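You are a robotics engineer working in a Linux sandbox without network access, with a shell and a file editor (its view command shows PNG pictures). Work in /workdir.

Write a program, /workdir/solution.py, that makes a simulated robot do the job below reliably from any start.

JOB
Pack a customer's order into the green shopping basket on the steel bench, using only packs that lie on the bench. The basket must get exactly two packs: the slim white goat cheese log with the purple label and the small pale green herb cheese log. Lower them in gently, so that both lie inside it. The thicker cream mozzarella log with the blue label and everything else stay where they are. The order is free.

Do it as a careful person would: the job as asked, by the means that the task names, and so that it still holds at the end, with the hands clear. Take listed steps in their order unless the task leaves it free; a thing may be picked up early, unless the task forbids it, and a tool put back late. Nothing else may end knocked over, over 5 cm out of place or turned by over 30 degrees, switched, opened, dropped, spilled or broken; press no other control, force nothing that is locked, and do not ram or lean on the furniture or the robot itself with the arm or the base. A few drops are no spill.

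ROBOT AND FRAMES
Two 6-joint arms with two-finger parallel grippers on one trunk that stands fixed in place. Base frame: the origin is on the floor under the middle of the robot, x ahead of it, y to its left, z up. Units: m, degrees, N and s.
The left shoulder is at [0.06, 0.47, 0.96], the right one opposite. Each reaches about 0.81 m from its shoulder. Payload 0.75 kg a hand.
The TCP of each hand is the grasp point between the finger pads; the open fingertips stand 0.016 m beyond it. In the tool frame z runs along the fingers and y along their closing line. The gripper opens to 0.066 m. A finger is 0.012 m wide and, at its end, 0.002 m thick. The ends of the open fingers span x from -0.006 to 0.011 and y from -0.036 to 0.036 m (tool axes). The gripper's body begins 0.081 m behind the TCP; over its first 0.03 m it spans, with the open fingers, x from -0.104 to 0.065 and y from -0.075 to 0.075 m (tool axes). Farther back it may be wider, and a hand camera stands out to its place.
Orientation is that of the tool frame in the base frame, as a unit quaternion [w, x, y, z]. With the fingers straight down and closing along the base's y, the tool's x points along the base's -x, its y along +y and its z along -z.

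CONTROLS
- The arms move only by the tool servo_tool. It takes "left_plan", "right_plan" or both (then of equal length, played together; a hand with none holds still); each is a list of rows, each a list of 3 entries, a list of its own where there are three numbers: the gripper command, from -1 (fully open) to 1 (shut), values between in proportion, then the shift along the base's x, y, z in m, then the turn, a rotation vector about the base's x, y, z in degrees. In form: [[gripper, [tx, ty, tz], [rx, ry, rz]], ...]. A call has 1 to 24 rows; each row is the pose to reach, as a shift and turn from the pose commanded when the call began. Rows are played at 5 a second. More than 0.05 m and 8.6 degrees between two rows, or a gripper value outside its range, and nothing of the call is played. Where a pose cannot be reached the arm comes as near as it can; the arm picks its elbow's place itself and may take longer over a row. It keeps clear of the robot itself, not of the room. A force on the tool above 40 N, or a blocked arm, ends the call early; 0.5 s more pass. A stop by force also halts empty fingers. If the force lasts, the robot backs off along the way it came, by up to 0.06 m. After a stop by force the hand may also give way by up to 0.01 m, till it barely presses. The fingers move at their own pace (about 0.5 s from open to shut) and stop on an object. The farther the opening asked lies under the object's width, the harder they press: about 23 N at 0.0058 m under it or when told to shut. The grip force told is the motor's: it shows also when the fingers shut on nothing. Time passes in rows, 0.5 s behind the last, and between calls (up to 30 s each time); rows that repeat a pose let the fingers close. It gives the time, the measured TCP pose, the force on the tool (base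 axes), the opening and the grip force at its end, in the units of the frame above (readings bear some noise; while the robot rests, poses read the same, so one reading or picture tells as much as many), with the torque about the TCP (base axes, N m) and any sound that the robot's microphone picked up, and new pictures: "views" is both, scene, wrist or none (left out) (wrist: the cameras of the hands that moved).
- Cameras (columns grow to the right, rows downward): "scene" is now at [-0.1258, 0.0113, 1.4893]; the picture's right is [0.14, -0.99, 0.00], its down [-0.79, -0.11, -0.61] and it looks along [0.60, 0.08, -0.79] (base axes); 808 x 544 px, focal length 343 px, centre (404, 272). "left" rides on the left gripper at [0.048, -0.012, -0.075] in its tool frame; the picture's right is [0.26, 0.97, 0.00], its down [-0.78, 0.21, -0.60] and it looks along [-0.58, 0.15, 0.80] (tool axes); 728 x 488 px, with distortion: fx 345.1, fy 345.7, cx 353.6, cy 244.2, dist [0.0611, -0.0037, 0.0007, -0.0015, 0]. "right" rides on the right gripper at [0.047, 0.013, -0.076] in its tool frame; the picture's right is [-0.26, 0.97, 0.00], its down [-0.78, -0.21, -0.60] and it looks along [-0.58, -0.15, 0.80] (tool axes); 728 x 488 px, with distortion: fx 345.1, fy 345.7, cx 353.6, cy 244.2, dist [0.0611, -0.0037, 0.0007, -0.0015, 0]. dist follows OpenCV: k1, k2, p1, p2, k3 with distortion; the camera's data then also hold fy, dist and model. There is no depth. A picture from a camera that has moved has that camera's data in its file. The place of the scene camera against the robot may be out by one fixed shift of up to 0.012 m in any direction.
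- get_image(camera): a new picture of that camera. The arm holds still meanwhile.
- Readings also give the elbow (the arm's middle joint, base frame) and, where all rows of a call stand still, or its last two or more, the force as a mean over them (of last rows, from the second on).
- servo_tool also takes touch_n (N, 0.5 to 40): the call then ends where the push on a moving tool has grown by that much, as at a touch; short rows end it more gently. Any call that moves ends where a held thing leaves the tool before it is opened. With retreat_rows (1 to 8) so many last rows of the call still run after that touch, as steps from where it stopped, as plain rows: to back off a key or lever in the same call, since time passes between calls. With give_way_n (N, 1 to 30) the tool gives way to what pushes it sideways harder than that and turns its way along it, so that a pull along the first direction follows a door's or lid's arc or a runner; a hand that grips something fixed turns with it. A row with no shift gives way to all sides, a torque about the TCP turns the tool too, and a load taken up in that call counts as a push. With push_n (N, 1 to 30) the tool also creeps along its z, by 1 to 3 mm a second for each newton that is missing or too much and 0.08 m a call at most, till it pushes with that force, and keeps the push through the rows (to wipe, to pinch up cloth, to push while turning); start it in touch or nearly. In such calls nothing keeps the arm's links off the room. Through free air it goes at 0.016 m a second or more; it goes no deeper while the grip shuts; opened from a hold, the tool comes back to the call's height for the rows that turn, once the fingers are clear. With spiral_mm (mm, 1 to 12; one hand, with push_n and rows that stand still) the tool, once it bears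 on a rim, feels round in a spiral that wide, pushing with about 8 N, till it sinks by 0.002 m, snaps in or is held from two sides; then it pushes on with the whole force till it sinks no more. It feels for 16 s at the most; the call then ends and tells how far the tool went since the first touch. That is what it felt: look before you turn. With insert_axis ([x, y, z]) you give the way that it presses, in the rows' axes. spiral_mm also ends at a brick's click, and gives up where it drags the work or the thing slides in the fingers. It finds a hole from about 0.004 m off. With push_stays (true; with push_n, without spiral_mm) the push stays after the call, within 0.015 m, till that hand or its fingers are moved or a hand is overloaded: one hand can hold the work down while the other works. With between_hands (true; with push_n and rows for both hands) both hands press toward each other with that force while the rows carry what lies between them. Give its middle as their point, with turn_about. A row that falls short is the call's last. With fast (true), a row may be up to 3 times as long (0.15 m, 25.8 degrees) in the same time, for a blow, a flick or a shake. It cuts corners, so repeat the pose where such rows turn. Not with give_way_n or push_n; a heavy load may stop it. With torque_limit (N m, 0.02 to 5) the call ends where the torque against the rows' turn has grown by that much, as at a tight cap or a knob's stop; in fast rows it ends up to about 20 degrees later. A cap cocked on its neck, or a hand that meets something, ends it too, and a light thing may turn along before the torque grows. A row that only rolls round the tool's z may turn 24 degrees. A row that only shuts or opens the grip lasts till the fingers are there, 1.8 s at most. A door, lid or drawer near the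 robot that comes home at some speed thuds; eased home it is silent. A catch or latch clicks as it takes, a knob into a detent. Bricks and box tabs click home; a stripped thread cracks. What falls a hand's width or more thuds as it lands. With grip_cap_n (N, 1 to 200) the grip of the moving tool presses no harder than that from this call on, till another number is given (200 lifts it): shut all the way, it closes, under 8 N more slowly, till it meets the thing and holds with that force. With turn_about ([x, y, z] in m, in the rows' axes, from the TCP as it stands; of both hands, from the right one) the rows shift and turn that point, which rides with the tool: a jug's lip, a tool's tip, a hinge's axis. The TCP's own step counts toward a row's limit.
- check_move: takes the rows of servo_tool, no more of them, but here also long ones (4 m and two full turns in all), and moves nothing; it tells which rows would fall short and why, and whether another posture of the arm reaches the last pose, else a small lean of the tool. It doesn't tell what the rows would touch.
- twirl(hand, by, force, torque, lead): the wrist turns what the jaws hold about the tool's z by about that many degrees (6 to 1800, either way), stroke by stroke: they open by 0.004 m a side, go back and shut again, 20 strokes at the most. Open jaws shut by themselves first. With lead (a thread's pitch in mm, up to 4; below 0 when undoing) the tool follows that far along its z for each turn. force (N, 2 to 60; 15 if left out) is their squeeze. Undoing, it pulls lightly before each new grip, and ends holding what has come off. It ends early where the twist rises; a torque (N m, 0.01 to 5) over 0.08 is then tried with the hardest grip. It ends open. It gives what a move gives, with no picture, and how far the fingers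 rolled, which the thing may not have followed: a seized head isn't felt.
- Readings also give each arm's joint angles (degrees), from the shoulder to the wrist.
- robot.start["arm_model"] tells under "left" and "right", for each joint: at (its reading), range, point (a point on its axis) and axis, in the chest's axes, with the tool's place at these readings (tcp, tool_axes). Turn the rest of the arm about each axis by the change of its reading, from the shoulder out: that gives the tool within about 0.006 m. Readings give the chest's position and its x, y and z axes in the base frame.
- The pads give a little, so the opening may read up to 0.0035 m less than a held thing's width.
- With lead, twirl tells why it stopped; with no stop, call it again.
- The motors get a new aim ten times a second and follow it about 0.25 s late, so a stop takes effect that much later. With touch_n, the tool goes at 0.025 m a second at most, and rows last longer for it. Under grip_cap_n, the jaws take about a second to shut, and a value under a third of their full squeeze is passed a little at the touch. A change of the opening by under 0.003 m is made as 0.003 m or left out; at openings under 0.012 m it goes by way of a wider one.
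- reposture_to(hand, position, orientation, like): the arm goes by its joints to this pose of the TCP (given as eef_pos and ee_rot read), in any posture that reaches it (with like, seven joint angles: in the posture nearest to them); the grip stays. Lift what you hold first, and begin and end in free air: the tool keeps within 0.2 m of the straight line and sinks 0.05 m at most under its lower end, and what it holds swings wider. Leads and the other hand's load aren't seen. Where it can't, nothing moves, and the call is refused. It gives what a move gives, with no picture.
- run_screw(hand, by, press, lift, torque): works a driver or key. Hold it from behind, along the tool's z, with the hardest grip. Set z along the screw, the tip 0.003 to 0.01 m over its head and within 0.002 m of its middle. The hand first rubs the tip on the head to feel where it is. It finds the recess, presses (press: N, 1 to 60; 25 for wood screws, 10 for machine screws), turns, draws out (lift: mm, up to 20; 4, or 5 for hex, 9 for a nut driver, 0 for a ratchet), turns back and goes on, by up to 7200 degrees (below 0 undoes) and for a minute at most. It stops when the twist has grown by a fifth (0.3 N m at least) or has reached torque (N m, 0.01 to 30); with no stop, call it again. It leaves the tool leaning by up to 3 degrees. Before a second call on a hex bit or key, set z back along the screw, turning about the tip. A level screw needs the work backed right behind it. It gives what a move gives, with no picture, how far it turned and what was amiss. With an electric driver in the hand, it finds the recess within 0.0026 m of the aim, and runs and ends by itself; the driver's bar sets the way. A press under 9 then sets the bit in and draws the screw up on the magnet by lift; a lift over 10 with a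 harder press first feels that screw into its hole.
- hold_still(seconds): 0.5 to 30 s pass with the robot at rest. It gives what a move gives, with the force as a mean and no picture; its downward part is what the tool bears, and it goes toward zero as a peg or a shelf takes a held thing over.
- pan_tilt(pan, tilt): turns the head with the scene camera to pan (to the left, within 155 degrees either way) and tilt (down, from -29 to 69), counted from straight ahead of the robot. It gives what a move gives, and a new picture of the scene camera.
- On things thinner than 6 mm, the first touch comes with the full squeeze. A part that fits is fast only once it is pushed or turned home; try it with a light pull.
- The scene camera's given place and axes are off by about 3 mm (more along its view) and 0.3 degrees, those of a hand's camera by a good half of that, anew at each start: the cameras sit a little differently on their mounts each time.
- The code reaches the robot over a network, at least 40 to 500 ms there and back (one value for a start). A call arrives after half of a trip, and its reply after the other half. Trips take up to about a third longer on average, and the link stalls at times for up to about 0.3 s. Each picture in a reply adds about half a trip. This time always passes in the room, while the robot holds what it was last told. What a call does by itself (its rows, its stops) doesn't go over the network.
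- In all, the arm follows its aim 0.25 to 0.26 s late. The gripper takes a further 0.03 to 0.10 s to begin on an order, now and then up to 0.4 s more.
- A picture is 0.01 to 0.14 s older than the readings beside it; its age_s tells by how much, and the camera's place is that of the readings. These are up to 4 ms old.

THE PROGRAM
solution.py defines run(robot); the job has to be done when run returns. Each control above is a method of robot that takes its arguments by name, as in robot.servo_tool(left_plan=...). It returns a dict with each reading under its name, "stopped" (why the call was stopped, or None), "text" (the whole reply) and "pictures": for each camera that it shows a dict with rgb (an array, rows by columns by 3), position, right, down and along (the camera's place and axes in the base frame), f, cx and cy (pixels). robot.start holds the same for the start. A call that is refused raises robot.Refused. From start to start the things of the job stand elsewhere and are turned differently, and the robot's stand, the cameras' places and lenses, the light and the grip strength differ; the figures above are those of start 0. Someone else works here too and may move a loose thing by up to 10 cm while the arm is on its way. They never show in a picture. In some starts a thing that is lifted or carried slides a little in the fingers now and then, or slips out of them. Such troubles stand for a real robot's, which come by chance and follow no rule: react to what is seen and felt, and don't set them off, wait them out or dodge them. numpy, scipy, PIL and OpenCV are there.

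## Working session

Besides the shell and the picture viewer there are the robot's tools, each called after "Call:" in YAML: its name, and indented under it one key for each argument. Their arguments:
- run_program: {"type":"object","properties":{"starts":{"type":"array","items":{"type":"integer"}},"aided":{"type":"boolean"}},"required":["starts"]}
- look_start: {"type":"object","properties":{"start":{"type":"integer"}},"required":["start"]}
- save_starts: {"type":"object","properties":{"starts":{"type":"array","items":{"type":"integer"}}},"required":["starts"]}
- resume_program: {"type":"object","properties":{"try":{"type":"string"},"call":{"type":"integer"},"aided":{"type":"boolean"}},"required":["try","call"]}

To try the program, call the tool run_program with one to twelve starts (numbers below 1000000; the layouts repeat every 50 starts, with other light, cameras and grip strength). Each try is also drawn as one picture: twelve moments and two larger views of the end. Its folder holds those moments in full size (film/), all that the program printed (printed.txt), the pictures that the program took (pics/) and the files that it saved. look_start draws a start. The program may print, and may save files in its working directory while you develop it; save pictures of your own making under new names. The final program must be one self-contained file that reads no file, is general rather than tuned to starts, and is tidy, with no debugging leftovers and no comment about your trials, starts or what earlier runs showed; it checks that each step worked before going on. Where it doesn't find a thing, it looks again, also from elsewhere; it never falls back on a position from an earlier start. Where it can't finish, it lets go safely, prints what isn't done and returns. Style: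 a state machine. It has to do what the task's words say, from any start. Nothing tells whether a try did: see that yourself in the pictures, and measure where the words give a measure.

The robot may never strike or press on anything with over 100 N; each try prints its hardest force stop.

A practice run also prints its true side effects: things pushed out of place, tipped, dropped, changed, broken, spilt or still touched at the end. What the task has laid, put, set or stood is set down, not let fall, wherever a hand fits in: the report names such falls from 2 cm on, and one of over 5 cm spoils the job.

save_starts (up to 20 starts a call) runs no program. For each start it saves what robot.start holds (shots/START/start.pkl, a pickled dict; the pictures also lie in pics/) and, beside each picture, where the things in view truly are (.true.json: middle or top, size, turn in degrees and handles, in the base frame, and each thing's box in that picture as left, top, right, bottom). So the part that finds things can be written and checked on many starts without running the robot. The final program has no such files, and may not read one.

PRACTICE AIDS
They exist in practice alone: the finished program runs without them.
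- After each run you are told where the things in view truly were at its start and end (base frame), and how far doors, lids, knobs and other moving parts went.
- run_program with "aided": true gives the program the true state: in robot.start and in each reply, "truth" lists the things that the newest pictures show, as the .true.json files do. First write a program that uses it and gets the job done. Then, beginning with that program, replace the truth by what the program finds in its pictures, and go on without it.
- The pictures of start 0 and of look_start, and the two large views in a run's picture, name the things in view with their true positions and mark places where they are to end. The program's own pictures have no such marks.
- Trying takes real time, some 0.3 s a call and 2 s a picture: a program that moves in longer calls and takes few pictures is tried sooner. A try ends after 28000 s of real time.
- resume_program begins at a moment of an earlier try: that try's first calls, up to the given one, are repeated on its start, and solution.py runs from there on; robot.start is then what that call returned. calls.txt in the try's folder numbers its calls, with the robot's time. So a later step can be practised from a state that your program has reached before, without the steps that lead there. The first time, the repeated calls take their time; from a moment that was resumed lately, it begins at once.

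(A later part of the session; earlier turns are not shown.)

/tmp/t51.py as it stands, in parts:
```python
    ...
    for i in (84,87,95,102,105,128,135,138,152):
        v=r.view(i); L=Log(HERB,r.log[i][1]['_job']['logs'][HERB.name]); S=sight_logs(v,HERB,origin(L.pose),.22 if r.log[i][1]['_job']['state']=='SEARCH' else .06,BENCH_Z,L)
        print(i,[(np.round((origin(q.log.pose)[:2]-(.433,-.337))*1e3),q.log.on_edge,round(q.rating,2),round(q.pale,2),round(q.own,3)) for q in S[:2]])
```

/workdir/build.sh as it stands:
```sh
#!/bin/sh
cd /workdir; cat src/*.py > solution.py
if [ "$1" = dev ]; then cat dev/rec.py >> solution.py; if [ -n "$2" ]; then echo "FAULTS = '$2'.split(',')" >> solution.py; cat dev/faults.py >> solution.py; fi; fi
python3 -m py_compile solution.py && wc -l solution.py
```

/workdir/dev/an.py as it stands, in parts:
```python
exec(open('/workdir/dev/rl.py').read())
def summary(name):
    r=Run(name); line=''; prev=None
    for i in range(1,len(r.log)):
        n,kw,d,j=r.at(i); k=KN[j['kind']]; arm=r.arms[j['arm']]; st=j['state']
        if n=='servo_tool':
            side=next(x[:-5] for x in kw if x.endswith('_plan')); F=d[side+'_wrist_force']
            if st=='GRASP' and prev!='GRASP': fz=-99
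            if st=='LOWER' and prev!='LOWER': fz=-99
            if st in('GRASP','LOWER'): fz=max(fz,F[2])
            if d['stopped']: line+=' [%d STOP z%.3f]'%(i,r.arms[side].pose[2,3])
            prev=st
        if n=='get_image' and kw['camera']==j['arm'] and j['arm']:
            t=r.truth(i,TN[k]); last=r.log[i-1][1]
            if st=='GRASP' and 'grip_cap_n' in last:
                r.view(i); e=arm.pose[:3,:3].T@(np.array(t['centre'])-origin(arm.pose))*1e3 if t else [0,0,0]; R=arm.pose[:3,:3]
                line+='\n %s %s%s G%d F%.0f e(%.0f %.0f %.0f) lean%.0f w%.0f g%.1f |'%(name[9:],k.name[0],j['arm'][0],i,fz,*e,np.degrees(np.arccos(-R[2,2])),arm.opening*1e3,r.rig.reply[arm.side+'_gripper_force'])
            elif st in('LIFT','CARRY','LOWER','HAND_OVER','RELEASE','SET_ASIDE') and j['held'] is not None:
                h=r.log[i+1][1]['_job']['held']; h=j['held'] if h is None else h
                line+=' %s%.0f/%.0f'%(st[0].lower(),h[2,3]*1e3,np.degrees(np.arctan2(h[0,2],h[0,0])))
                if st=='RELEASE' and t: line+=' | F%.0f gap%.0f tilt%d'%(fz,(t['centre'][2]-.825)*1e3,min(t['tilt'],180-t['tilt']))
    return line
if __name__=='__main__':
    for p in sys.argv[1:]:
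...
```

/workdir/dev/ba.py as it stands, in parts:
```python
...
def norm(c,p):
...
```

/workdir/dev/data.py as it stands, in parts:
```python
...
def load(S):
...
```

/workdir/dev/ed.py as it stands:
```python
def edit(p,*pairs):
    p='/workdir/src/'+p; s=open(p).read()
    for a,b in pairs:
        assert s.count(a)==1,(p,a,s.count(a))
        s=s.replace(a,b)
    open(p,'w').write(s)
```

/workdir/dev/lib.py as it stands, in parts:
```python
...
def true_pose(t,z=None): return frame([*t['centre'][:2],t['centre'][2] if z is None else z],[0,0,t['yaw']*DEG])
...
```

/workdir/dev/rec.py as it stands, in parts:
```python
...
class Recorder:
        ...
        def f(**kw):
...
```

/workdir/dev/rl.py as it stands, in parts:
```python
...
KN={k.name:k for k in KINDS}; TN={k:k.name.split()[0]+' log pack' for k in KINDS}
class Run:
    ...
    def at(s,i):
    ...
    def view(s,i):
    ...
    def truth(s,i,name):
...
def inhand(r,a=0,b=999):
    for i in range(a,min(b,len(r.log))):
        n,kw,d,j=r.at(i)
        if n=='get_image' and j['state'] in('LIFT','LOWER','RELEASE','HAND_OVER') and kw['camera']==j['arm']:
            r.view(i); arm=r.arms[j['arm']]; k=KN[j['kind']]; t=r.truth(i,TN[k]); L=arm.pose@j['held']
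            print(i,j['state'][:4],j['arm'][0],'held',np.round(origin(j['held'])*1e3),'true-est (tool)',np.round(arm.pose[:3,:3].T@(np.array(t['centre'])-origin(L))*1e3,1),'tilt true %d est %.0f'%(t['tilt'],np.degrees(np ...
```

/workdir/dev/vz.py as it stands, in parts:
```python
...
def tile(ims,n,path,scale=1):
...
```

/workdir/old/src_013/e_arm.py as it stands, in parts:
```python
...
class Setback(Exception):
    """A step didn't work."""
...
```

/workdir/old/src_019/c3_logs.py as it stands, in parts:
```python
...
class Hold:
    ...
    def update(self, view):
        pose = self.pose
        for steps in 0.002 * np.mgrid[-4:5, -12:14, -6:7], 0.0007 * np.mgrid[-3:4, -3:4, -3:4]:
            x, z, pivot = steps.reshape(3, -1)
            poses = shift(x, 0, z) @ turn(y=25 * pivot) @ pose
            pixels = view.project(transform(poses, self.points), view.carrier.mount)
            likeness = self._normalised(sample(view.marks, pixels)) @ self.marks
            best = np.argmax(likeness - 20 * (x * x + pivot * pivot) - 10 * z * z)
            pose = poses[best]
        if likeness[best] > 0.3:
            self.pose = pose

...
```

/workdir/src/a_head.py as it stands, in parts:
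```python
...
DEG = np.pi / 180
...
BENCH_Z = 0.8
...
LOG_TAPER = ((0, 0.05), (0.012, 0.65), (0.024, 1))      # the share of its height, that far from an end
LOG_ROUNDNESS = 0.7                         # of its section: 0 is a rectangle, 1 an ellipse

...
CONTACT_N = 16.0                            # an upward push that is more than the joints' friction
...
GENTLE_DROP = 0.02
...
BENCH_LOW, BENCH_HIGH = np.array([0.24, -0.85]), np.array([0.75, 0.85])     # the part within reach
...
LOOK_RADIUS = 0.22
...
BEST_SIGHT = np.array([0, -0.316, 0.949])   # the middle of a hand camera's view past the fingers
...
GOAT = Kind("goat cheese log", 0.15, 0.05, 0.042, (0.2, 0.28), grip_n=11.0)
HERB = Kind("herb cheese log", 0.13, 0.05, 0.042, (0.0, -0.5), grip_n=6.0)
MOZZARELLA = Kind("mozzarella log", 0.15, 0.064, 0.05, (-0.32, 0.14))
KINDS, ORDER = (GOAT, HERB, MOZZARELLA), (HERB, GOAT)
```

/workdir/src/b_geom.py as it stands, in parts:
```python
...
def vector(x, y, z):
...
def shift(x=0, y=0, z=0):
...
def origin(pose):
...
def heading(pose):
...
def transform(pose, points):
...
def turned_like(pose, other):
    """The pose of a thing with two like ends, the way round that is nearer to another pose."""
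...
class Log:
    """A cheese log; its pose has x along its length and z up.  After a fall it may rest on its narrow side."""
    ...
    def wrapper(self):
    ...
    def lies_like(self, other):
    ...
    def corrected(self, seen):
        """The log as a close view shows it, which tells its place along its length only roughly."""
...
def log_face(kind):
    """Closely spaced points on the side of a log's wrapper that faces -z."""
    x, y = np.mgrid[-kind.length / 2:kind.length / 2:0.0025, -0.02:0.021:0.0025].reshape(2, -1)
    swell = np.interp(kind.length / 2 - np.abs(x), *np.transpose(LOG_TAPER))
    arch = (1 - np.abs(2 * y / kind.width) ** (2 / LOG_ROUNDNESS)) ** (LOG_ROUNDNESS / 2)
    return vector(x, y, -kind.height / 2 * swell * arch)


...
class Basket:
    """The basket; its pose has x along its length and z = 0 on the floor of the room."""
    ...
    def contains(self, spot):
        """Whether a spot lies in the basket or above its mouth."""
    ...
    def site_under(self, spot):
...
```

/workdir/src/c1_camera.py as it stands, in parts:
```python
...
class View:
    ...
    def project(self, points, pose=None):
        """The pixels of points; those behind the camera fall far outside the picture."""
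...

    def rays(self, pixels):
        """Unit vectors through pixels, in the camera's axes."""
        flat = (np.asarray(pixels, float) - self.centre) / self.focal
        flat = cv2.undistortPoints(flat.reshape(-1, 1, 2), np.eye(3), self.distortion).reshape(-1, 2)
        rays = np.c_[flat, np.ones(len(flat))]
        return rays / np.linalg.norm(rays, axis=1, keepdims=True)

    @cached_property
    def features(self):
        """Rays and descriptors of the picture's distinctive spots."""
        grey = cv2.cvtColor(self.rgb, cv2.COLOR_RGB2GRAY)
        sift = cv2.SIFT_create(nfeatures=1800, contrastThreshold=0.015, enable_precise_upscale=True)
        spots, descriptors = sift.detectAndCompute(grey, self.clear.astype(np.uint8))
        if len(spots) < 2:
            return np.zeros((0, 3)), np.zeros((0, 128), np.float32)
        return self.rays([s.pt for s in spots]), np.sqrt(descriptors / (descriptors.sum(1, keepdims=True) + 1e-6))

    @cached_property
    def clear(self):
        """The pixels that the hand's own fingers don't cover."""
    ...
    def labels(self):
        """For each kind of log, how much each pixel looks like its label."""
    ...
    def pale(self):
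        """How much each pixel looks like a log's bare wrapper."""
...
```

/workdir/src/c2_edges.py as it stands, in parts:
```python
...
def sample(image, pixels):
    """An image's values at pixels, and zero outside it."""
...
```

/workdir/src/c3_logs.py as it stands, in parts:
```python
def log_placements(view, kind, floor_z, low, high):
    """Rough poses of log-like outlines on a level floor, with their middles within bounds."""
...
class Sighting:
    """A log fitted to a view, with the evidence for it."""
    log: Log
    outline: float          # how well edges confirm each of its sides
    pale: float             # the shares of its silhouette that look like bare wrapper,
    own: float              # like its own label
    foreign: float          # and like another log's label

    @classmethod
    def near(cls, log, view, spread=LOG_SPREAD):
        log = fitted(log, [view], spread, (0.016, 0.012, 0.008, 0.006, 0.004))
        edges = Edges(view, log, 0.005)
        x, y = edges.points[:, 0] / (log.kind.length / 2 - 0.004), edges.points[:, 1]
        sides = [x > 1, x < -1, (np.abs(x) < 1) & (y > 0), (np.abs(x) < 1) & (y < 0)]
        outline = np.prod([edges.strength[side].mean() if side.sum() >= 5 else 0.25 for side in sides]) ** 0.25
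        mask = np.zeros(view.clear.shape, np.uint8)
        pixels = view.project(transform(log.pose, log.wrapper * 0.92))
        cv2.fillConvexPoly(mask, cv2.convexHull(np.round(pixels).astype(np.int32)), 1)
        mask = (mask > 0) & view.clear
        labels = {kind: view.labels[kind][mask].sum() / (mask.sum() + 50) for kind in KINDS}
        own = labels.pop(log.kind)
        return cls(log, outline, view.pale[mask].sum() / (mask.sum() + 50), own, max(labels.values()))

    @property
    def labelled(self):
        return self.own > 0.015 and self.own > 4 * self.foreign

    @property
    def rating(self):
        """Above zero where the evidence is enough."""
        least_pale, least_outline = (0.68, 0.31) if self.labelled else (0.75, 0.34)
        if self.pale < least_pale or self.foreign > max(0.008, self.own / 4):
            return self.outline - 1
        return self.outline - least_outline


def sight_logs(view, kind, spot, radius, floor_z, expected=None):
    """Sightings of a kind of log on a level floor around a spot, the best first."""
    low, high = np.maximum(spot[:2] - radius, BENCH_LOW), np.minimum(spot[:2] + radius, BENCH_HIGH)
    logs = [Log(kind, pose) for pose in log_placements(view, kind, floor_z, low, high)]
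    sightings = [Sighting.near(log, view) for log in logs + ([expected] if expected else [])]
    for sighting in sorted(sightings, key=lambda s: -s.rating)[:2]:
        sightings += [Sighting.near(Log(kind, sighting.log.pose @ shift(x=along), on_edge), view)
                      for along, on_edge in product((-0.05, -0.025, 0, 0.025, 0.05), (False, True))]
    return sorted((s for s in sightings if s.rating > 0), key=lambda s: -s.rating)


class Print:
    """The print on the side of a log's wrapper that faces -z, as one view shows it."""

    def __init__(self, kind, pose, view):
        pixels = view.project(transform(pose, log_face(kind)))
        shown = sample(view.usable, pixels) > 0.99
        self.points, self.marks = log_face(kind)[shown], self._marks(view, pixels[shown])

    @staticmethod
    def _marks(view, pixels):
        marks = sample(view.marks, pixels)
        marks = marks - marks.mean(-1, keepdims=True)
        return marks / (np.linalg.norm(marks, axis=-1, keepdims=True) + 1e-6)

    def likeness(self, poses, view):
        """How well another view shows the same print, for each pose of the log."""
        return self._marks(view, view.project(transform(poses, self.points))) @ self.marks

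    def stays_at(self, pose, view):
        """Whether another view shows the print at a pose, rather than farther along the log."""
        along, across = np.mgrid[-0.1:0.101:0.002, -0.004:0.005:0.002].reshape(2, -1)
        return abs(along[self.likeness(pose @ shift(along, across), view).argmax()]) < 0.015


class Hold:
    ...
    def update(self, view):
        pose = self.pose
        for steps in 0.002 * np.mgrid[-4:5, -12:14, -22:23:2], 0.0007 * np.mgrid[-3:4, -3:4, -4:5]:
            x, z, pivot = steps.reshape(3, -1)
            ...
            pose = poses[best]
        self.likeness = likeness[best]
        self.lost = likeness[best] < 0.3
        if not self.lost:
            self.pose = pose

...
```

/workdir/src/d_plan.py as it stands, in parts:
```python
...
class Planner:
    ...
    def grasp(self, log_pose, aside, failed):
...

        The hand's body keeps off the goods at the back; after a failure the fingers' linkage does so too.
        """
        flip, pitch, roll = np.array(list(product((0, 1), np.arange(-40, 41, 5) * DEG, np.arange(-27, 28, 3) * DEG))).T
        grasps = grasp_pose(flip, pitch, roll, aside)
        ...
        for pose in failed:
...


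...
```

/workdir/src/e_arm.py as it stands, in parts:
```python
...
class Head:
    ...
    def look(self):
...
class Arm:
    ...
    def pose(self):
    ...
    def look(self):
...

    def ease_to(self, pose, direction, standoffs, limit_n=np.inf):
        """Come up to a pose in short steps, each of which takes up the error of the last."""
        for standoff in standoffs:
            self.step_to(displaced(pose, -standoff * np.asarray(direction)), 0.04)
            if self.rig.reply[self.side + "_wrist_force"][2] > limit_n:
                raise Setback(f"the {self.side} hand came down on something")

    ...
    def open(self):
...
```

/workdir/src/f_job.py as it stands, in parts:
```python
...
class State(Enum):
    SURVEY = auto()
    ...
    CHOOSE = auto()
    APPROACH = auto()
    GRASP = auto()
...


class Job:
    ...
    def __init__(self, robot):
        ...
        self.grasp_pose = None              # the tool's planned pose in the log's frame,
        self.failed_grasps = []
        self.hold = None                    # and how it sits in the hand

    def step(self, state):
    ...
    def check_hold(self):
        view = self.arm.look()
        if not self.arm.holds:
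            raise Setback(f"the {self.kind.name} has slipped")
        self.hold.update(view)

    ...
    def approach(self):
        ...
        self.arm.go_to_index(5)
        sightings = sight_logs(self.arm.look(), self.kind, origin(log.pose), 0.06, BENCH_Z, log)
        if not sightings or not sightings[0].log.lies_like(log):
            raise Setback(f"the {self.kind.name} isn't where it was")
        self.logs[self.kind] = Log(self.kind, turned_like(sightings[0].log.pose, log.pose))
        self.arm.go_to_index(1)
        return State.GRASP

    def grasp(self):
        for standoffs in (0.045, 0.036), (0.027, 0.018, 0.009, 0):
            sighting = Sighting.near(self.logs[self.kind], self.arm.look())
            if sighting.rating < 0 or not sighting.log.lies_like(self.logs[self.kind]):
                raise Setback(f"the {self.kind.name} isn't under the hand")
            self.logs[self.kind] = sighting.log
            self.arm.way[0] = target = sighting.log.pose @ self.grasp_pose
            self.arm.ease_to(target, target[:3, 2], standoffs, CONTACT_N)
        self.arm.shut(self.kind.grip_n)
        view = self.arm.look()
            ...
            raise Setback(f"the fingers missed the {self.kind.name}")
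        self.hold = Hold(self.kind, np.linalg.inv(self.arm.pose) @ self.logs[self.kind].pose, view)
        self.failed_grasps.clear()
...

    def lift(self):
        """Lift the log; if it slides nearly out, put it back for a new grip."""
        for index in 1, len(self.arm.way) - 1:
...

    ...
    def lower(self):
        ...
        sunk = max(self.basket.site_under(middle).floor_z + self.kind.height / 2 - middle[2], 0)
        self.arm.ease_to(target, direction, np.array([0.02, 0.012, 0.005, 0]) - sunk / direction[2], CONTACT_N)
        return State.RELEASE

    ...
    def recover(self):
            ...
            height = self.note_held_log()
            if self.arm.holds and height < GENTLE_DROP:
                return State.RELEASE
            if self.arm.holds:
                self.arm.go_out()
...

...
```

View /tmp/v.png

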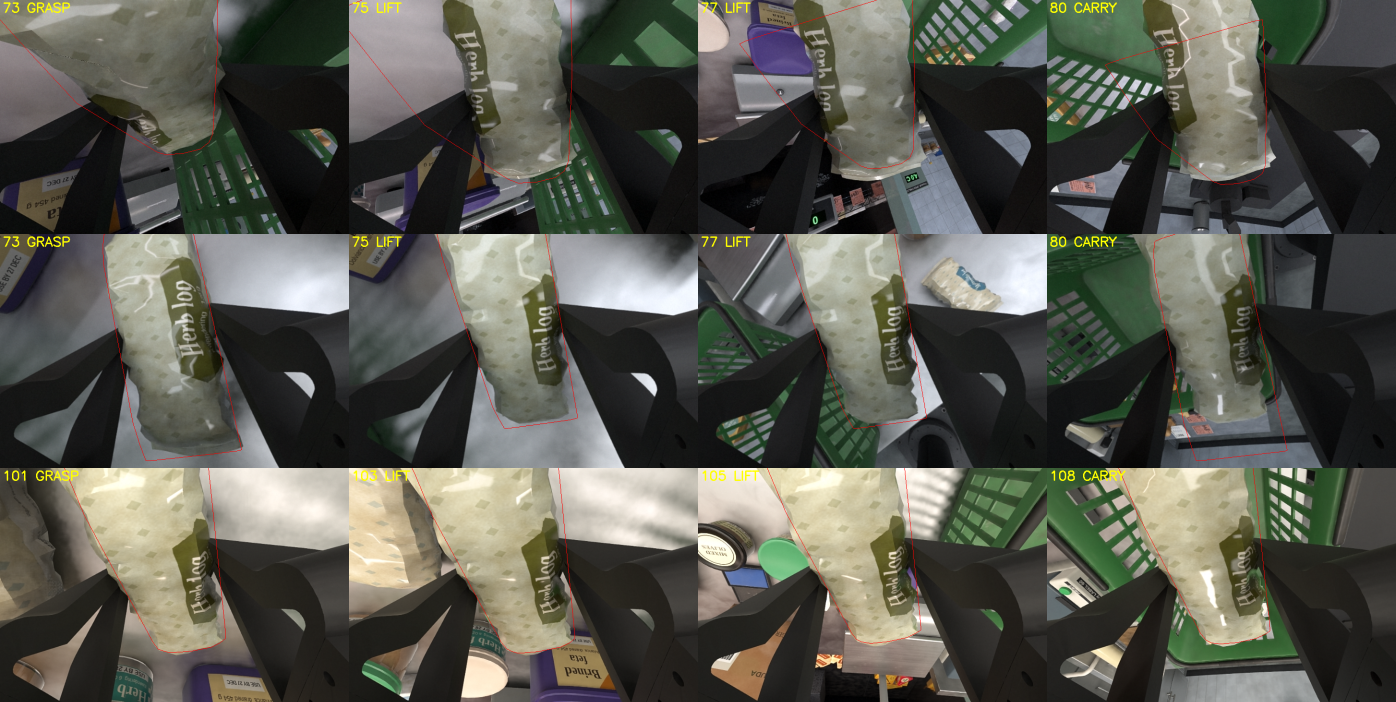

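```bash
cd /workdir && python3 - <<'E'
exec(open('dev/ed.py').read())
edit('b_geom.py',
('''    """Closely spaced points on the side of a log's wrapper that faces -z."""''','''    """Closely spaced points on the upper side of a log's wrapper."""'''),
("return vector(x, y, -kind.height / 2 * swell * arch)","return vector(x, y, kind.height / 2 * swell * arch)"))
edit('c3_logs.py',
('''        sightings += [Sighting.near(Log(kind, sighting.log.pose @ shift(x=along), on_edge), view)
                      for along, on_edge in product((-0.05, -0.025, 0, 0.025, 0.05), (False, True))]
''','''        sightings += [Sighting.near(Log(kind, sighting.log.pose @ shift(x=along), on_edge), view)
                      for along in (-0.05, -0.025, 0, 0.025, 0.05) for on_edge in {False, bool(expected)}]
'''),
('''    """The print on the side of a log's wrapper that faces -z, as one view shows it."""

    def __init__(self, kind, pose, view):
        pixels = view.project(transform(pose, log_face(kind)))
        shown = sample(view.usable, pixels) > 0.99
        self.points, self.marks = log_face(kind)[shown], self._marks(view, pixels[shown])
''','''    """The print on a log's wrapper, as one view shows it."""

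    def __init__(self, kind, pose, view):
        face = log_face(kind) * (1, 1, np.sign(origin(np.linalg.inv(pose) @ view.pose)[2]))
        pixels = view.project(transform(pose, face))
        shown = sample(view.usable, pixels) > 0.99
        self.points, self.marks = face[shown], self._marks(view, pixels[shown])
'''),
("np.mgrid[-4:5, -12:14, -22:23:2], 0.0007 * np.mgrid[-3:4, -3:4, -4:5]","np.mgrid[-4:5, -12:14, -6:7], 0.0007 * np.mgrid[-3:4, -3:4, -3:4]"),
('''        self.likeness = likeness[best]
        self.lost = likeness[best] < 0.3
''','''        self.lost = likeness[best] < 0.4
'''))
edit('d_plan.py',
('''        The hand's body keeps off the goods at the back; after a failure the fingers' linkage does so too.
        """
''','''        The hand's body keeps off the goods at the back; where a grasp has failed the fingers' linkage does too.
        """
        failed = [pose for pose in failed if np.linalg.norm(origin(pose) - origin(log_pose)) < 0.035]
'''))
edit('e_arm.py',
('''    @property
    def holds(self):
''','''    @property
    def borne(self):
        """Whether something pushes the hand up."""
        return self.rig.reply[self.side + "_wrist_force"][2] > CONTACT_N

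    @property
    def holds(self):
'''),
('''    def ease_to(self, pose, direction, standoffs, limit_n=np.inf):
''','''    def ease_to(self, pose, direction, standoffs):
'''),
('''            if self.rig.reply[self.side + "_wrist_force"][2] > limit_n:
''','''            if direction[2] < -0.5 and self.borne:
'''))
edit('f_job.py',
('''        self.failed_grasps = []
        self.hold = None                    # and how it sits in the hand
''','''        self.print = None                   # the print on the log before it is gripped,
        self.hold = None                    # and how it sits in the hand
        self.failed_grasps = []
'''),
('''        sightings = sight_logs(self.arm.look(), self.kind, origin(log.pose), 0.06, BENCH_Z, log)
''','''        view = self.arm.look()
        sightings = sight_logs(view, self.kind, origin(log.pose), 0.06, BENCH_Z, log)
'''),
('''        self.logs[self.kind] = Log(self.kind, turned_like(sightings[0].log.pose, log.pose))
''','''        self.logs[self.kind] = log = log.corrected(sightings[0].log)
        self.print = Print(self.kind, log.pose, view)
'''),
('''            sighting = Sighting.near(self.logs[self.kind], self.arm.look())
            if sighting.rating < 0 or not sighting.log.lies_like(self.logs[self.kind]):
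                raise Setback(f"the {self.kind.name} isn't under the hand")
            self.logs[self.kind] = sighting.log
            self.arm.way[0] = target = sighting.log.pose @ self.grasp_pose
            self.arm.ease_to(target, target[:3, 2], standoffs, CONTACT_N)
''','''            log, view = self.logs[self.kind], self.arm.look()
            sighting = Sighting.near(log, view)
            self.logs[self.kind] = seen = log.corrected(sighting.log)
            if sighting.rating < 0 or not seen.lies_like(log) or not self.print.stays_at(seen.pose, view):
                raise Setback(f"the {self.kind.name} isn't under the hand")
            self.arm.way[0] = target = seen.pose @ self.grasp_pose
            self.arm.ease_to(target, target[:3, 2], standoffs)
'''),
("np.linalg.inv(self.arm.pose) @ self.logs[self.kind].pose, view)","np.linalg.inv(self.arm.pose) @ seen.pose, view)"),
('''"""Lift the log; if it slides nearly out, put it back for a new grip."""''','''"""Lift the log; if it slides nearly out or swings round, put it back for a new grip."""'''),
("- sunk / direction[2], CONTACT_N)","- sunk / direction[2])"),
('''            if self.arm.holds and height < GENTLE_DROP:
                return State.RELEASE
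''','''            on_rim = self.basket.contains(origin(self.arm.pose)) and not self.hold.lost
            if self.arm.holds and (height < GENTLE_DROP or (self.arm.borne and not on_rim)):
                return State.RELEASE
'''))
E
sed -n '/def recover/,/def finish/p' src/f_job.py
```

```text
    def recover(self):
        """Get the hands clear.  A log that is still held is first laid down."""
        self.other(self.arm).withdraw()
        if self.hold:
            self.arm.shut(self.kind.grip_n)
            height = self.note_held_log()
            on_rim = self.basket.contains(origin(self.arm.pose)) and not self.hold.lost
            if self.arm.holds and (height < GENTLE_DROP or (self.arm.borne and not on_rim)):
                return State.RELEASE
            if self.arm.holds:
                self.arm.go_out()
                return State.SET_ASIDE
            self.hold = None
            if height > GENTLE_DROP:
                self.slipped.add(self.kind)
        self.arm.withdraw()
        return State.SEARCH if self.calibrated else State.SURVEY

    def finish(self):
```

```bash
cd /workdir && python3 - <<'E'
exec(open('dev/ed.py').read())
edit('f_job.py',
('''            on_rim = self.basket.contains(origin(self.arm.pose)) and not self.hold.lost
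            if self.arm.holds and (height < GENTLE_DROP or (self.arm.borne and not on_rim)):
''','''            on_its_end = self.hold.lost and self.arm.borne and height < self.kind.length / 2
            if self.arm.holds and (height < GENTLE_DROP or on_its_end):
'''),
('''            self.logs[self.kind] = seen = log.corrected(sighting.log)
            if sighting.rating < 0 or not seen.lies_like(log) or not self.print.stays_at(seen.pose, view):
                raise Setback(f"the {self.kind.name} isn't under the hand")
''','''            seen = log.corrected(sighting.log)
            if sighting.rating < 0 or not seen.lies_like(log) or not self.print.stays_at(seen.pose, view):
                raise Setback(f"the {self.kind.name} isn't under the hand")
            self.logs[self.kind] = seen
'''))
E
cat > /tmp/t55.py <<'E'
# close looks replayed with the new checks
exec(open('/workdir/dev/rl.py').read())
from multiprocessing import Pool
C=pickle.load(open('/tmp/grasps.pkl','rb'))
def one(c):
    r=Run(c['name']); i=c['idx'][0]; j=r.log[i][1]['_job']; k=KN[j['kind']]; L=L0=Log(k,j['logs'][k.name],c['tilt']==90); V=[r.view(i) for i in c['idx']]
    S=sight_logs(V[0],k,origin(L.pose),.06,BENCH_Z,L)
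    if not S or not S[0].log.lies_like(L): return c['name'],c['idx'],'idx5 fails'
    L=L.corrected(S[0].log); P=Print(k,L.pose,V[0]); caught=[]
    for v in V[1:]:
        s=Sighting.near(L,v); seen=L.corrected(s.log)
        if s.rating<0 or not seen.lies_like(L) or not P.stays_at(seen.pose,v): return c['name'],c['idx'],'hover fails %.2f'%s.rating
        L=seen
    for o in (-.09,-.06,-.03,.03,.06,.09): caught.append(not P.stays_at(L.pose@shift(x=o),V[1]))
    d=(origin(L.pose)-origin(L0.pose))@L.pose[:3,0]
    if abs(d)>.002 or not all(caught): return c['name'],c['idx'],'along %.0f'%(d*1e3),caught
if __name__=='__main__':
    for x in Pool(2).map(one,C):
        if x: print(x)
E
time python3 /tmp/t55.py
cat > /tmp/t56.py <<'E'
# search looks replayed: best sighting against the truth
exec(open('/workdir/dev/rl.py').read())
from multiprocessing import Pool
def one(name):
    r=Run(name); out=[]
    for i in range(1,len(r.log)-1):
        n,kw,d,j=r.at(i)
        if n!='get_image' or kw['camera']=='scene' or j['state']!='SEARCH': continue
        v=r.view(i); B=Basket(j['basket']); ray=v.pose[:3,:3]@BEST_SIGHT; spot=origin(v.pose)+ray*(BENCH_Z-v.pose[2,3])/ray[2]; site=B.site_under(spot)
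        for k in KINDS:
            t=r.truth(i,TN[k]); exp=j['logs'].get(k.name); exp=None if exp is None else Log(k,exp)
            S=[s for s in sight_logs(v,k,spot,LOOK_RADIUS,site.floor_z,exp) if B.contains(origin(s.log.pose))==B.contains(spot)]
            lab=[s for s in S if s.labelled]
            due=t and t['age']==0 and np.linalg.norm(np.subtract(t['centre'],spot)[:2])<.12 and B.contains(np.array(t['centre']))==B.contains(spot)
            if lab and t:
                e=true_pose(t)[:3,:3].T@(origin(lab[0].log.pose)-t['centre'])*1e3; out.append((name,i,k.name[0],'ok' if abs(e[0])<16 and abs(e[1])<12 and lab[0].log.on_edge==(t['tilt']==90) else 'BAD',np.round(e[:2]),round(float(lab[0].rating),2),lab[0].log.on_edge,B.contains(spot)))
            elif due: out.append((name,i,k.name[0],'unlabelled' if S else 'MISS',B.contains(spot)))
    return out
if __name__=='__main__':
    names=[os.path.basename(x) for p in ('016','017','019') for x in sorted(glob.glob('/workdir/runs/%s_*'%p))]
    O=sum(Pool(2).map(one,names,1),[]); print(len(O),sum(o[3]=='ok' for o in O))
    for o in O:
        if o[3]!='ok': print(o)
E
time python3 /tmp/t56.py
```

```text
240 220
('016_start50', 40, 'h', 'BAD', array([44.,  1.]), 0.02, False, np.False_)
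('016_start50', 57, 'm', 'unlabelled', np.False_)
('016_start50', 232, 'g', 'unlabelled', np.True_)
('016_start53', 43, 'g', 'BAD', array([ -4., -12.]), 0.09, False, np.False_)
('016_start53', 98, 'm', 'BAD', array([287.,  -4.]), 0.16, False, np.False_)
('016_start53', 104, 'g', 'BAD', array([ -4., -12.]), 0.08, False, np.False_)
('016_start59', 136, 'g', 'unlabelled', np.True_)
('016_start61', 137, 'g', 'unlabelled', np.True_)
('017_start109', 306, 'g', 'unlabelled', np.False_)
('017_start109', 348, 'g', 'unlabelled', np.True_)
('019_start100', 150, 'g', 'unlabelled', np.True_)
('019_start103', 184, 'h', 'unlabelled', np.True_)
('019_start111', 135, 'g', 'unlabelled', np.True_)
('019_start64', 141, 'g', 'unlabelled', np.True_)
('019_start65', 40, 'g', 'BAD', array([-499., -581.]), 0.0, False, np.False_)
('019_start65', 136, 'g', 'unlabelled', np.True_)
('019_start68', 43, 'h', 'BAD', array([520., 400.]), 0.05, False, np.False_)
('019_start68', 55, 'h', 'BAD', array([534., 477.]), 0.04, False, np.False_)
('019_start68', 130, 'h', 'unlabelled', np.True_)
('019_start69', 43, 'h', 'BAD', array([348., 505.]), 0.02, True, np.False_)
real	1m5.140s
user	1m53.263s
sys	0m6.758s

real	3m15.401s
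user	6m13.762s
sys	0m1.844s
```

```bash
cd /workdir && cat > /tmp/t57.py <<'E'
exec(open('/workdir/dev/rl.py').read())
ims=[]
for name,i,k in (('016_start50',40,HERB),('016_start53',43,GOAT),('016_start53',98,MOZZARELLA),('019_start65',40,GOAT),('019_start68',43,HERB),('019_start69',43,HERB)):
    r=Run(name); n,kw,d,j=r.at(i); v=r.view(i); B=Basket(j['basket']); ray=v.pose[:3,:3]@BEST_SIGHT; spot=origin(v.pose)+ray*(BENCH_Z-v.pose[2,3])/ray[2]
    exp=j['logs'].get(k.name); exp=None if exp is None else Log(k,exp); S=sight_logs(v,k,spot,LOOK_RADIUS,BENCH_Z,exp); im=v.rgb.copy()
    print(name,i,spot,[(origin(s.log.pose)[:2],'r%.2f pale%.2f own%.3f'%(s.rating,s.pale,s.own),s.labelled) for s in S[:3]])
    for s in S[:3]:
        p=v.project(transform(s.log.pose,s.log.wrapper)); cv2.polylines(im,[cv2.convexHull(p.astype(np.int32))],True,(255,0,0) if s.labelled else (0,0,255),1)
    ims.append(im)
tile(ims,3,'/tmp/v.png',.7)
E
python3 /tmp/t57.py
```

```text
016_start50 40 [ 0.404 -0.364  0.8  ] [(array([ 0.473, -0.411]), 'r0.02 pale0.92 own0.066', np.True_), (array([ 0.434, -0.386]), 'r0.02 pale0.92 own0.063', np.True_), (array([ 0.434, -0.386]), 'r0.01 pale0.92 own0.063', np.True_)]
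016_start53 43 [0.404 0.361 0.8  ] [(array([0.31 , 0.281]), 'r0.09 pale0.78 own0.130', np.True_), (array([0.308, 0.28 ]), 'r0.08 pale0.79 own0.136', np.True_)]
016_start53 98 [ 0.487 -0.348  0.8  ] [(array([ 0.677, -0.544]), 'r0.16 pale0.72 own0.038', np.True_), (array([ 0.677, -0.545]), 'r0.07 pale0.72 own0.039', np.True_), (array([ 0.387, -0.545]), 'r0.06 pale0.94 own0.017', np.True_)]
019_start65 40 [ 0.4   -0.369  0.8  ] [(array([ 0.615, -0.386]), 'r0.00 pale0.73 own0.069', np.True_), (array([ 0.615, -0.386]), 'r0.00 pale0.73 own0.069', np.True_), (array([ 0.615, -0.386]), 'r0.00 pale0.73 own0.069', np.True_)]
019_start68 43 [0.398 0.367 0.8  ] [(array([0.598, 0.26 ]), 'r0.05 pale0.71 own0.055', np.True_), (array([0.598, 0.26 ]), 'r0.05 pale0.71 own0.055', np.True_)]
019_start69 43 [0.396 0.365 0.8  ] [(array([0.589, 0.267]), 'r0.02 pale0.68 own0.016', np.True_)]
```

View /tmp/v.png

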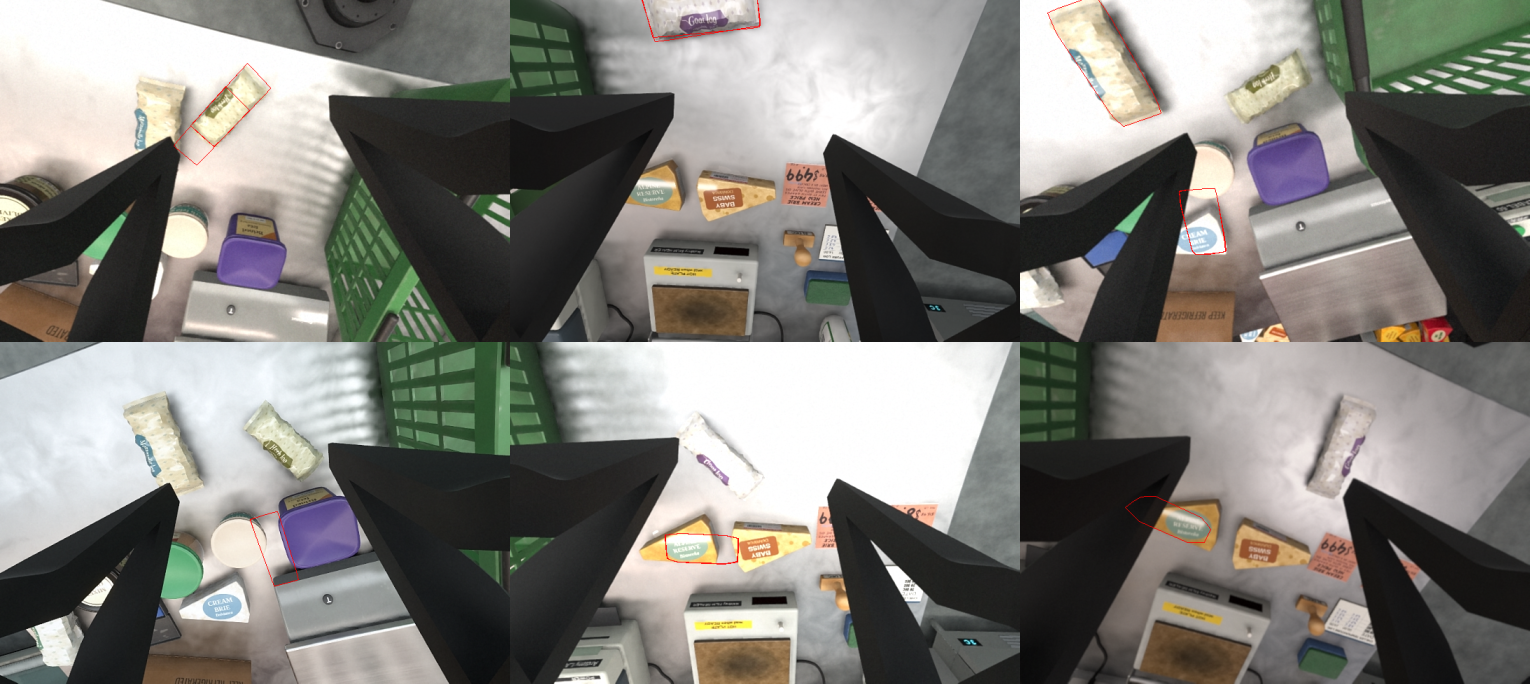

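```bash
cd /workdir && cat > /tmp/t58.py <<'E'
exec(open('/workdir/dev/rl.py').read())
from multiprocessing import Pool
def mask_of(view,log,pts):
    m=np.zeros(view.clear.shape,np.uint8); cv2.fillConvexPoly(m,cv2.convexHull(np.round(view.project(transform(log.pose,pts))).astype(np.int32)),1); return (m>0)&view.clear
def cands(view,kind,spot,radius,floor_z,expected):
    low, high = np.maximum(spot[:2] - radius, BENCH_LOW), np.minimum(spot[:2] + radius, BENCH_HIGH)
    logs = [Log(kind, pose) for pose in log_placements(view, kind, floor_z, low, high)]
    S = [(Sighting.near(log, view),None,0) for log in logs + ([expected] if expected else [])]
    for s,_,_ in sorted(S, key=lambda s: -s[0].rating)[:2]:
        S += [(Sighting.near(Log(kind, s.log.pose @ shift(x=a), e), view),s.rating,a) for a in (-0.05, -0.025, 0, 0.025, 0.05) for e in {False, bool(expected)}]
    return S
def one(name):
    r=Run(name); out=[]
    for i in range(1,len(r.log)-1):
        n,kw,d,j=r.at(i)
        if n!='get_image' or kw['camera']=='scene' or j['state'] not in('SEARCH','APPROACH','GRASP') or 'grip_cap_n' in r.log[i-1][1]: continue
        v=r.view(i); B=Basket(j['basket']); ray=v.pose[:3,:3]@BEST_SIGHT; spot=origin(v.pose)+ray*(BENCH_Z-v.pose[2,3])/ray[2]; site=B.site_under(spot)
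        for k in KINDS if j['state']=='SEARCH' else [KN[j['kind']]]:
            t=r.truth(i,TN[k]); exp=j['logs'].get(k.name); exp=None if exp is None else Log(k,exp)
            if j['state']=='SEARCH': S=cands(v,k,spot,LOOK_RADIUS,site.floor_z,exp)
            elif j['state']=='APPROACH': S=cands(v,k,origin(exp.pose),.06,BENCH_Z,exp)
            else: S=[(Sighting.near(replace(exp,on_edge=bool(t and t['tilt']==90)),v),None,0)]
            for s,base,a in S:
                if s.outline<.25 or s.pale<.5 or j['state']=='SEARCH' and B.contains(origin(s.log.pose))!=B.contains(spot): continue
                w=s.log.wrapper*.92; whole=mask_of(v,s.log,w); lab=v.labels[k]; mids=[]
                for h in (.03,.036,.042):
                    mid=w[np.abs(w[:,0])<k.length/2-.02].copy(); mid[:,0]=np.sign(mid[:,0])*h; mids.append(lab[mask_of(v,s.log,mid)&whole].sum()/(whole.sum()+50))
                e=true_pose(t)[:3,:3].T@(origin(s.log.pose)-t['centre'])*1e3 if t else np.array([999,999,0.])
                dy=abs(((heading(s.log.pose)/DEG-t['yaw'])+90)%180-90) if t else 90
                out.append(dict(name=name,i=i,state=j['state'],k=k.name[0],e=e[:2],dy=dy,edge=s.log.on_edge,tedge=bool(t and t['tilt']==90),outline=s.outline,pale=s.pale,own=s.own,foreign=s.foreign,mids=mids,base=base,a=a,xy=origin(s.log.pose)[:2],inb=bool(B.contains(spot)),
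                    due=bool(t and t['age']==0 and np.linalg.norm(np.subtract(t['centre'],spot)[:2])<.15),rating=s.rating))
    return out
if __name__=='__main__':
    names=[os.path.basename(x) for p in ('013','014','016','017','018','019') for x in sorted(glob.glob('/workdir/runs/%s_*'%p)) if p!='013']
    O=sum(Pool(2).map(one,names,1),[]); pickle.dump(O,open('/tmp/cands.pkl','wb')); print(len(O))
E
time python3 /tmp/t58.py
```

```text
5866
real	4m51.285s
user	9m18.231s
sys	0m3.830s
```

```bash
cd /workdir && cat > /tmp/t59.py <<'E'
import pickle,numpy as np,collections
np.set_printoptions(precision=3,suppress=True,linewidth=170)
O=pickle.load(open('/tmp/cands.pkl','rb'))
for o in O:
    o['cls']='true' if abs(o['e'][0])<16 and abs(o['e'][1])<13 and o['dy']<10 else 'shift' if abs(o['e'][0])<100 and abs(o['e'][1])<35 else 'false'
    o['lab']=o['own']>.015 and o['own']>4*o['foreign']
for st in('SEARCH','APPROACH','GRASP'):
  for k in 'hgm':
    best={}
    for o in O:
        if o['k']==k and o['state']==st and o['cls']=='true' and o['lab']:
            key=(o['name'],o['i']); 
            if key not in best or o['outline']>best[key]['outline']: best[key]=o
    if not best: continue
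    B=list(best.values()); f=lambda g:np.percentile([g(o) for o in B],(0,2,10,50))
    print(st,k,len(B),'outline',f(lambda o:o['outline']),'pale+own',f(lambda o:o['pale']+o['own']),'mid36',f(lambda o:o['mids'][1]/o['own']),'mid42',f(lambda o:o['mids'][2]/o['own']))
print('false, rating>0'); seen=set()
for o in O:
    key=(o['name'],o['i'],o['k'],tuple(np.round(o['xy'],2)))
    if o['cls']=='false' and o['rating']>0 and o['lab'] and key not in seen:
        seen.add(key); print(o['name'],o['i'],o['k'],o['xy'],'o%.2f p%.2f own%.3f'%(o['outline'],o['pale'],o['own']),np.array(o['mids'])/o['own'],o['base'] and round(o['base'],2),o['a'],o['edge'])
S=[o for o in O if o['cls']=='shift' and o['rating']>0 and o['lab']]
for lo,hi in((16,25),(25,35),(35,50),(50,100)):
    A=[o['mids'][1]/o['own'] for o in S if lo<abs(o['e'][0])<hi]; print('shift',lo,hi,len(A),np.percentile(A,(10,50,90)))
E
python3 /tmp/t59.py
```

```text
SEARCH h 123 outline [0.322 0.332 0.385 0.452] pale+own [0.891 0.921 0.946 0.98 ] mid36 [0.921 0.937 0.967 0.997] mid42 [0.924 0.941 0.963 0.995]
SEARCH g 70 outline [0.335 0.355 0.393 0.48 ] pale+own [0.864 0.873 0.915 0.953] mid36 [0.931 0.938 0.976 0.995] mid42 [0.963 0.967 0.978 0.997]
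SEARCH m 71 outline [0.369 0.37  0.387 0.416] pale+own [0.919 0.928 0.937 0.956] mid36 [0.934 0.95  0.967 0.988] mid42 [0.937 0.943 0.965 0.993]
APPROACH h 54 outline [0.335 0.359 0.397 0.447] pale+own [0.951 0.981 0.984 0.994] mid36 [0.967 0.969 0.976 0.992] mid42 [0.974 0.974 0.983 0.992]
APPROACH g 40 outline [0.323 0.4   0.44  0.461] pale+own [0.936 0.944 0.952 0.966] mid36 [0.94  0.959 0.972 0.992] mid42 [0.962 0.968 0.974 0.99 ]
GRASP h 84 outline [0.325 0.342 0.398 0.439] pale+own [0.89  0.908 0.968 0.988] mid36 [0.903 0.98  0.986 0.997] mid42 [0.986 0.986 0.989 0.997]
GRASP g 78 outline [0.37  0.39  0.422 0.45 ] pale+own [0.954 0.955 0.966 0.978] mid36 [0.964 0.967 0.972 0.987] mid42 [0.972 0.974 0.977 0.99 ]
false, rating>0
014_start6 62 h [ 0.402 -0.208] o0.32 p0.94 own0.028 [0. 0. 0.] None 0 False
016_start53 98 m [ 0.677 -0.544] o0.47 p0.72 own0.038 [0.785 0.869 0.921] None 0 False
016_start57 48 h [ 0.427 -0.282] o0.34 p0.91 own0.045 [0.991 1.    1.   ] None 0 False
017_start109 160 g [0.457 0.191] o0.35 p0.76 own0.033 [0. 0. 0.] None 0 False
017_start109 160 g [0.445 0.188] o0.33 p0.73 own0.020 [0. 0. 0.] None 0 False
017_start109 192 g [0.446 0.188] o0.32 p0.76 own0.026 [0. 0. 0.] None 0 False
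019_start65 40 g [ 0.615 -0.386] o0.31 p0.73 own0.069 [0.8   0.899 0.91 ] None 0 False
019_start68 43 h [0.598 0.26 ] o0.36 p0.71 own0.055 [0.78  0.789 0.796] None 0 False
019_start68 55 h [0.58  0.336] o0.35 p0.84 own0.020 [0.233 0.233 0.233] None 0 False
019_start68 55 h [0.575 0.328] o0.31 p0.88 own0.028 [0.008 0.009 0.008] 0.04 0 True
019_start68 55 h [0.575 0.327] o0.31 p0.88 own0.037 [0.006 0.006 0.006] -0.01 -0.05 True
019_start69 43 h [0.589 0.267] o0.33 p0.68 own0.016 [0.484 0.561 0.636] -0.59 -0.025 True
shift 16 25 216 [0.634 0.734 0.887]
shift 25 35 133 [0.493 0.696 0.762]
shift 35 50 256 [0.415 0.548 0.689]
shift 50 100 120 [0.388 0.488 0.575]
```

```bash
cd /workdir && cat >> /tmp/t59.py <<'E'
best={}
for o in O:
    if o['cls']=='true' and o['k']!='m':
        key=(o['name'],o['i'],o['k'])
        if key not in best or o['outline']>best[key]['outline']: best[key]=o
print('unlabelled true')
for o in best.values():
    if not o['lab']: print(o['name'],o['i'],o['k'],o['state'],o['inb'],'o%.2f p%.2f own%.3f f%.3f'%(o['outline'],o['pale'],o['own'],o['foreign']))
F=[o for o in O if o['cls']=='false' and not o['lab'] and o['rating']>0 and o['k']!='m']; print(len(F),len({(o['name'],o['i']) for o in F}),np.percentile([o['pale']+o['own'] for o in F],(10,50,90)),np.percentile([o['outline'] for o in F],(10,50,90,100)))
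E
python3 /tmp/t59.py | sed -n '/unlabelled/,$p'
```

```text
unlabelled true
014_start0 135 g SEARCH True o0.46 p0.98 own0.000 f0.000
016_start50 232 g SEARCH True o0.47 p0.97 own0.000 f0.000
016_start51 115 h SEARCH True o0.42 p0.93 own0.011 f0.000
016_start53 176 h SEARCH True o0.35 p0.93 own0.000 f0.000
016_start54 129 h SEARCH True o0.45 p0.98 own0.000 f0.000
016_start59 136 g SEARCH True o0.55 p0.99 own0.000 f0.000
016_start61 137 g SEARCH True o0.56 p0.99 own0.000 f0.000
017_start109 119 h SEARCH False o0.37 p0.98 own0.010 f0.000
017_start109 306 g SEARCH False o0.50 p0.99 own0.000 f0.000
017_start109 309 g SEARCH False o0.37 p0.99 own0.000 f0.000
017_start109 317 g APPROACH False o0.43 p1.00 own0.000 f0.000
017_start109 319 g GRASP False o0.44 p1.00 own0.000 f0.000
017_start109 322 g GRASP False o0.37 p1.00 own0.000 f0.000
017_start109 348 g SEARCH True o0.57 p0.99 own0.000 f0.000
019_start100 150 g SEARCH True o0.42 p0.96 own0.000 f0.000
019_start103 184 h SEARCH True o0.49 p0.97 own0.000 f0.000
019_start103 220 h SEARCH True o0.43 p0.92 own0.000 f0.000
019_start104 115 h SEARCH True o0.40 p0.96 own0.006 f0.000
019_start111 135 g SEARCH True o0.55 p0.99 own0.000 f0.000
019_start64 43 g SEARCH False o0.34 p0.97 own0.004 f0.000
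019_start64 141 g SEARCH True o0.60 p0.99 own0.000 f0.000
019_start65 136 g SEARCH True o0.57 p0.97 own0.000 f0.000
019_start66 115 h SEARCH True o0.31 p0.89 own0.000 f0.000
019_start67 140 h SEARCH True o0.36 p0.94 own0.000 f0.000
019_start68 130 h SEARCH True o0.48 p0.96 own0.000 f0.000
35 20 [0.853 0.981 0.99 ] [0.354 0.367 0.414 0.481]
```

```bash
cd /workdir && python3 - <<'E'
exec(open('dev/ed.py').read())
edit('a_head.py',
("LOG_ROUNDNESS = 0.7 ","LABEL_REACH = 0.036                         # from a log's middle toward its ends\nLOG_ROUNDNESS = 0.7 "))
edit('c1_camera.py',
('''    @cached_property
    def features(self):
''','''    def silhouette(self, points):
        """The clear pixels within the outline of points."""
        mask = np.zeros(self.clear.shape, np.uint8)
        cv2.fillConvexPoly(mask, cv2.convexHull(np.round(self.project(points)).astype(np.int32)), 1)
        return (mask > 0) & self.clear

    @cached_property
    def features(self):
'''))
edit('c3_logs.py',
('''    own: float              # like its own label
    foreign: float          # and like another log's label
''','''    own: float              # like its own label, where that belongs,
    foreign: float          # and like any label that doesn't belong there
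'''),
('''        mask = np.zeros(view.clear.shape, np.uint8)
        pixels = view.project(transform(log.pose, log.wrapper * 0.92))
        cv2.fillConvexPoly(mask, cv2.convexHull(np.round(pixels).astype(np.int32)), 1)
        mask = (mask > 0) & view.clear
        labels = {kind: view.labels[kind][mask].sum() / (mask.sum() + 50) for kind in KINDS}
        own = labels.pop(log.kind)
        return cls(log, outline, view.pale[mask].sum() / (mask.sum() + 50), own, max(labels.values()))
''','''        whole, middle = (view.silhouette(transform(log.pose, np.clip(log.wrapper * 0.92, -reach, reach)))
                         for reach in (np.inf, LABEL_REACH))
        area = whole.sum() + 50
        foreign = max(view.labels[kind][whole & ~middle if kind == log.kind else whole].sum() for kind in KINDS)
        return cls(log, outline, view.pale[whole].sum() / area, view.labels[log.kind][middle].sum() / area,
                   foreign / area)
'''),
('''        least_pale, least_outline = (0.68, 0.31) if self.labelled else (0.75, 0.34)
        if self.pale < least_pale or self.foreign > max(0.008, self.own / 4):
            return self.outline - 1
        return self.outline - least_outline
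''','''        if self.pale + self.own < 0.82 or self.foreign > max(0.008, self.own / 4):
            return self.outline - 1
        return self.outline - (0.3 if self.labelled else 0.34)
'''),
("for along in (-0.05, -0.025, 0, 0.025, 0.05) for","for along in (-0.025, 0, 0.025) for"))
edit('f_job.py',("origin(log.pose), 0.06, BENCH_Z, log)","origin(log.pose), 0.1, BENCH_Z, log)"))
E
sed -i 's/,\.06,BENCH_Z/,.1,BENCH_Z/; s/else \.06,BENCH_Z/else .1,BENCH_Z/' /tmp/t55.py /tmp/t51.py; python3 /tmp/t55.py; python3 /tmp/t51.py | sed 's/np.float64//g'; python3 /tmp/t56.py | grep -v "unlabelled', np.True_"
```

```text
019_start103 h [152, 154, 157] lean35 [1 0 1 0 0 0] [0.06 E -15] [0.02 E -24]
019_start106 h [62, 64, 67] lean32 [1 0 0 0 0 0] [0.08 f -3] [0.05 f 23]
(0, -0.06, -0.04, 0.04, 0.06, 0.09) [1.    0.    0.012 0.    0.    0.   ] 147.33141446113586
84 [(array([-1., -4.]), True, (0.1), (0.9), (0.08))]
87 [(array([-1., -1.]), True, (0.13), (0.9), (0.082)), (array([-0., -6.]), True, (0.09), (0.9), (0.084))]
95 [(array([ 1., -7.]), True, (0.07), (0.83), (0.147)), (array([ 1., -5.]), True, (0.06), (0.83), (0.151))]
102 [(array([-1.,  1.]), True, (0.08), (0.88), (0.096)), (array([ 0., -7.]), True, (0.08), (0.89), (0.094))]
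105 [(array([-1., -1.]), True, (0.12), (0.9), (0.082)), (array([-1., -0.]), True, (0.12), (0.9), (0.082))]
128 []
135 [(array([  1., -12.]), True, (0.1), (0.88), (0.102)), (array([-0., -4.]), True, (0.09), (0.88), (0.1))]
138 [(array([-1., -1.]), True, (0.11), (0.9), (0.08)), (array([-1., -1.]), True, (0.11), (0.9), (0.08))]
152 [(array([ 1., -6.]), True, (0.06), (0.86), (0.12)), (array([ 1., -1.]), True, (0.05), (0.86), (0.119))]
238 223
('016_start50', 57, 'm', 'unlabelled', np.False_)
('016_start53', 43, 'g', 'BAD', array([ -4., -12.]), 0.1, False, np.False_)
('016_start53', 104, 'g', 'BAD', array([ -4., -12.]), 0.09, False, np.False_)
('017_start109', 119, 'h', 'BAD', array([-25.,  -7.]), 0.0, True, np.False_)
('017_start109', 306, 'g', 'unlabelled', np.False_)
```

```bash
cd /workdir && ./build.sh dev && sed -n '50,56p;76,84p' runs/019_start103/calls.txt | cut -c1-110
```

```text
1518 solution.py
50 93.7 s get_image
51 95.3 s servo_tool
52 96.6 s servo_tool
53 97.9 s servo_tool
54 101.6 s servo_tool
55 104.8 s servo_tool
56 107.6 s servo_tool
76 150.2 s servo_tool
77 151.5 s servo_tool
78 152.8 s servo_tool
79 154.9 s servo_tool
80 156.6 s servo_tool
81 160.2 s servo_tool
82 163.5 s servo_tool
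83 166.3 s servo_tool
84 166.5 s get_image
```

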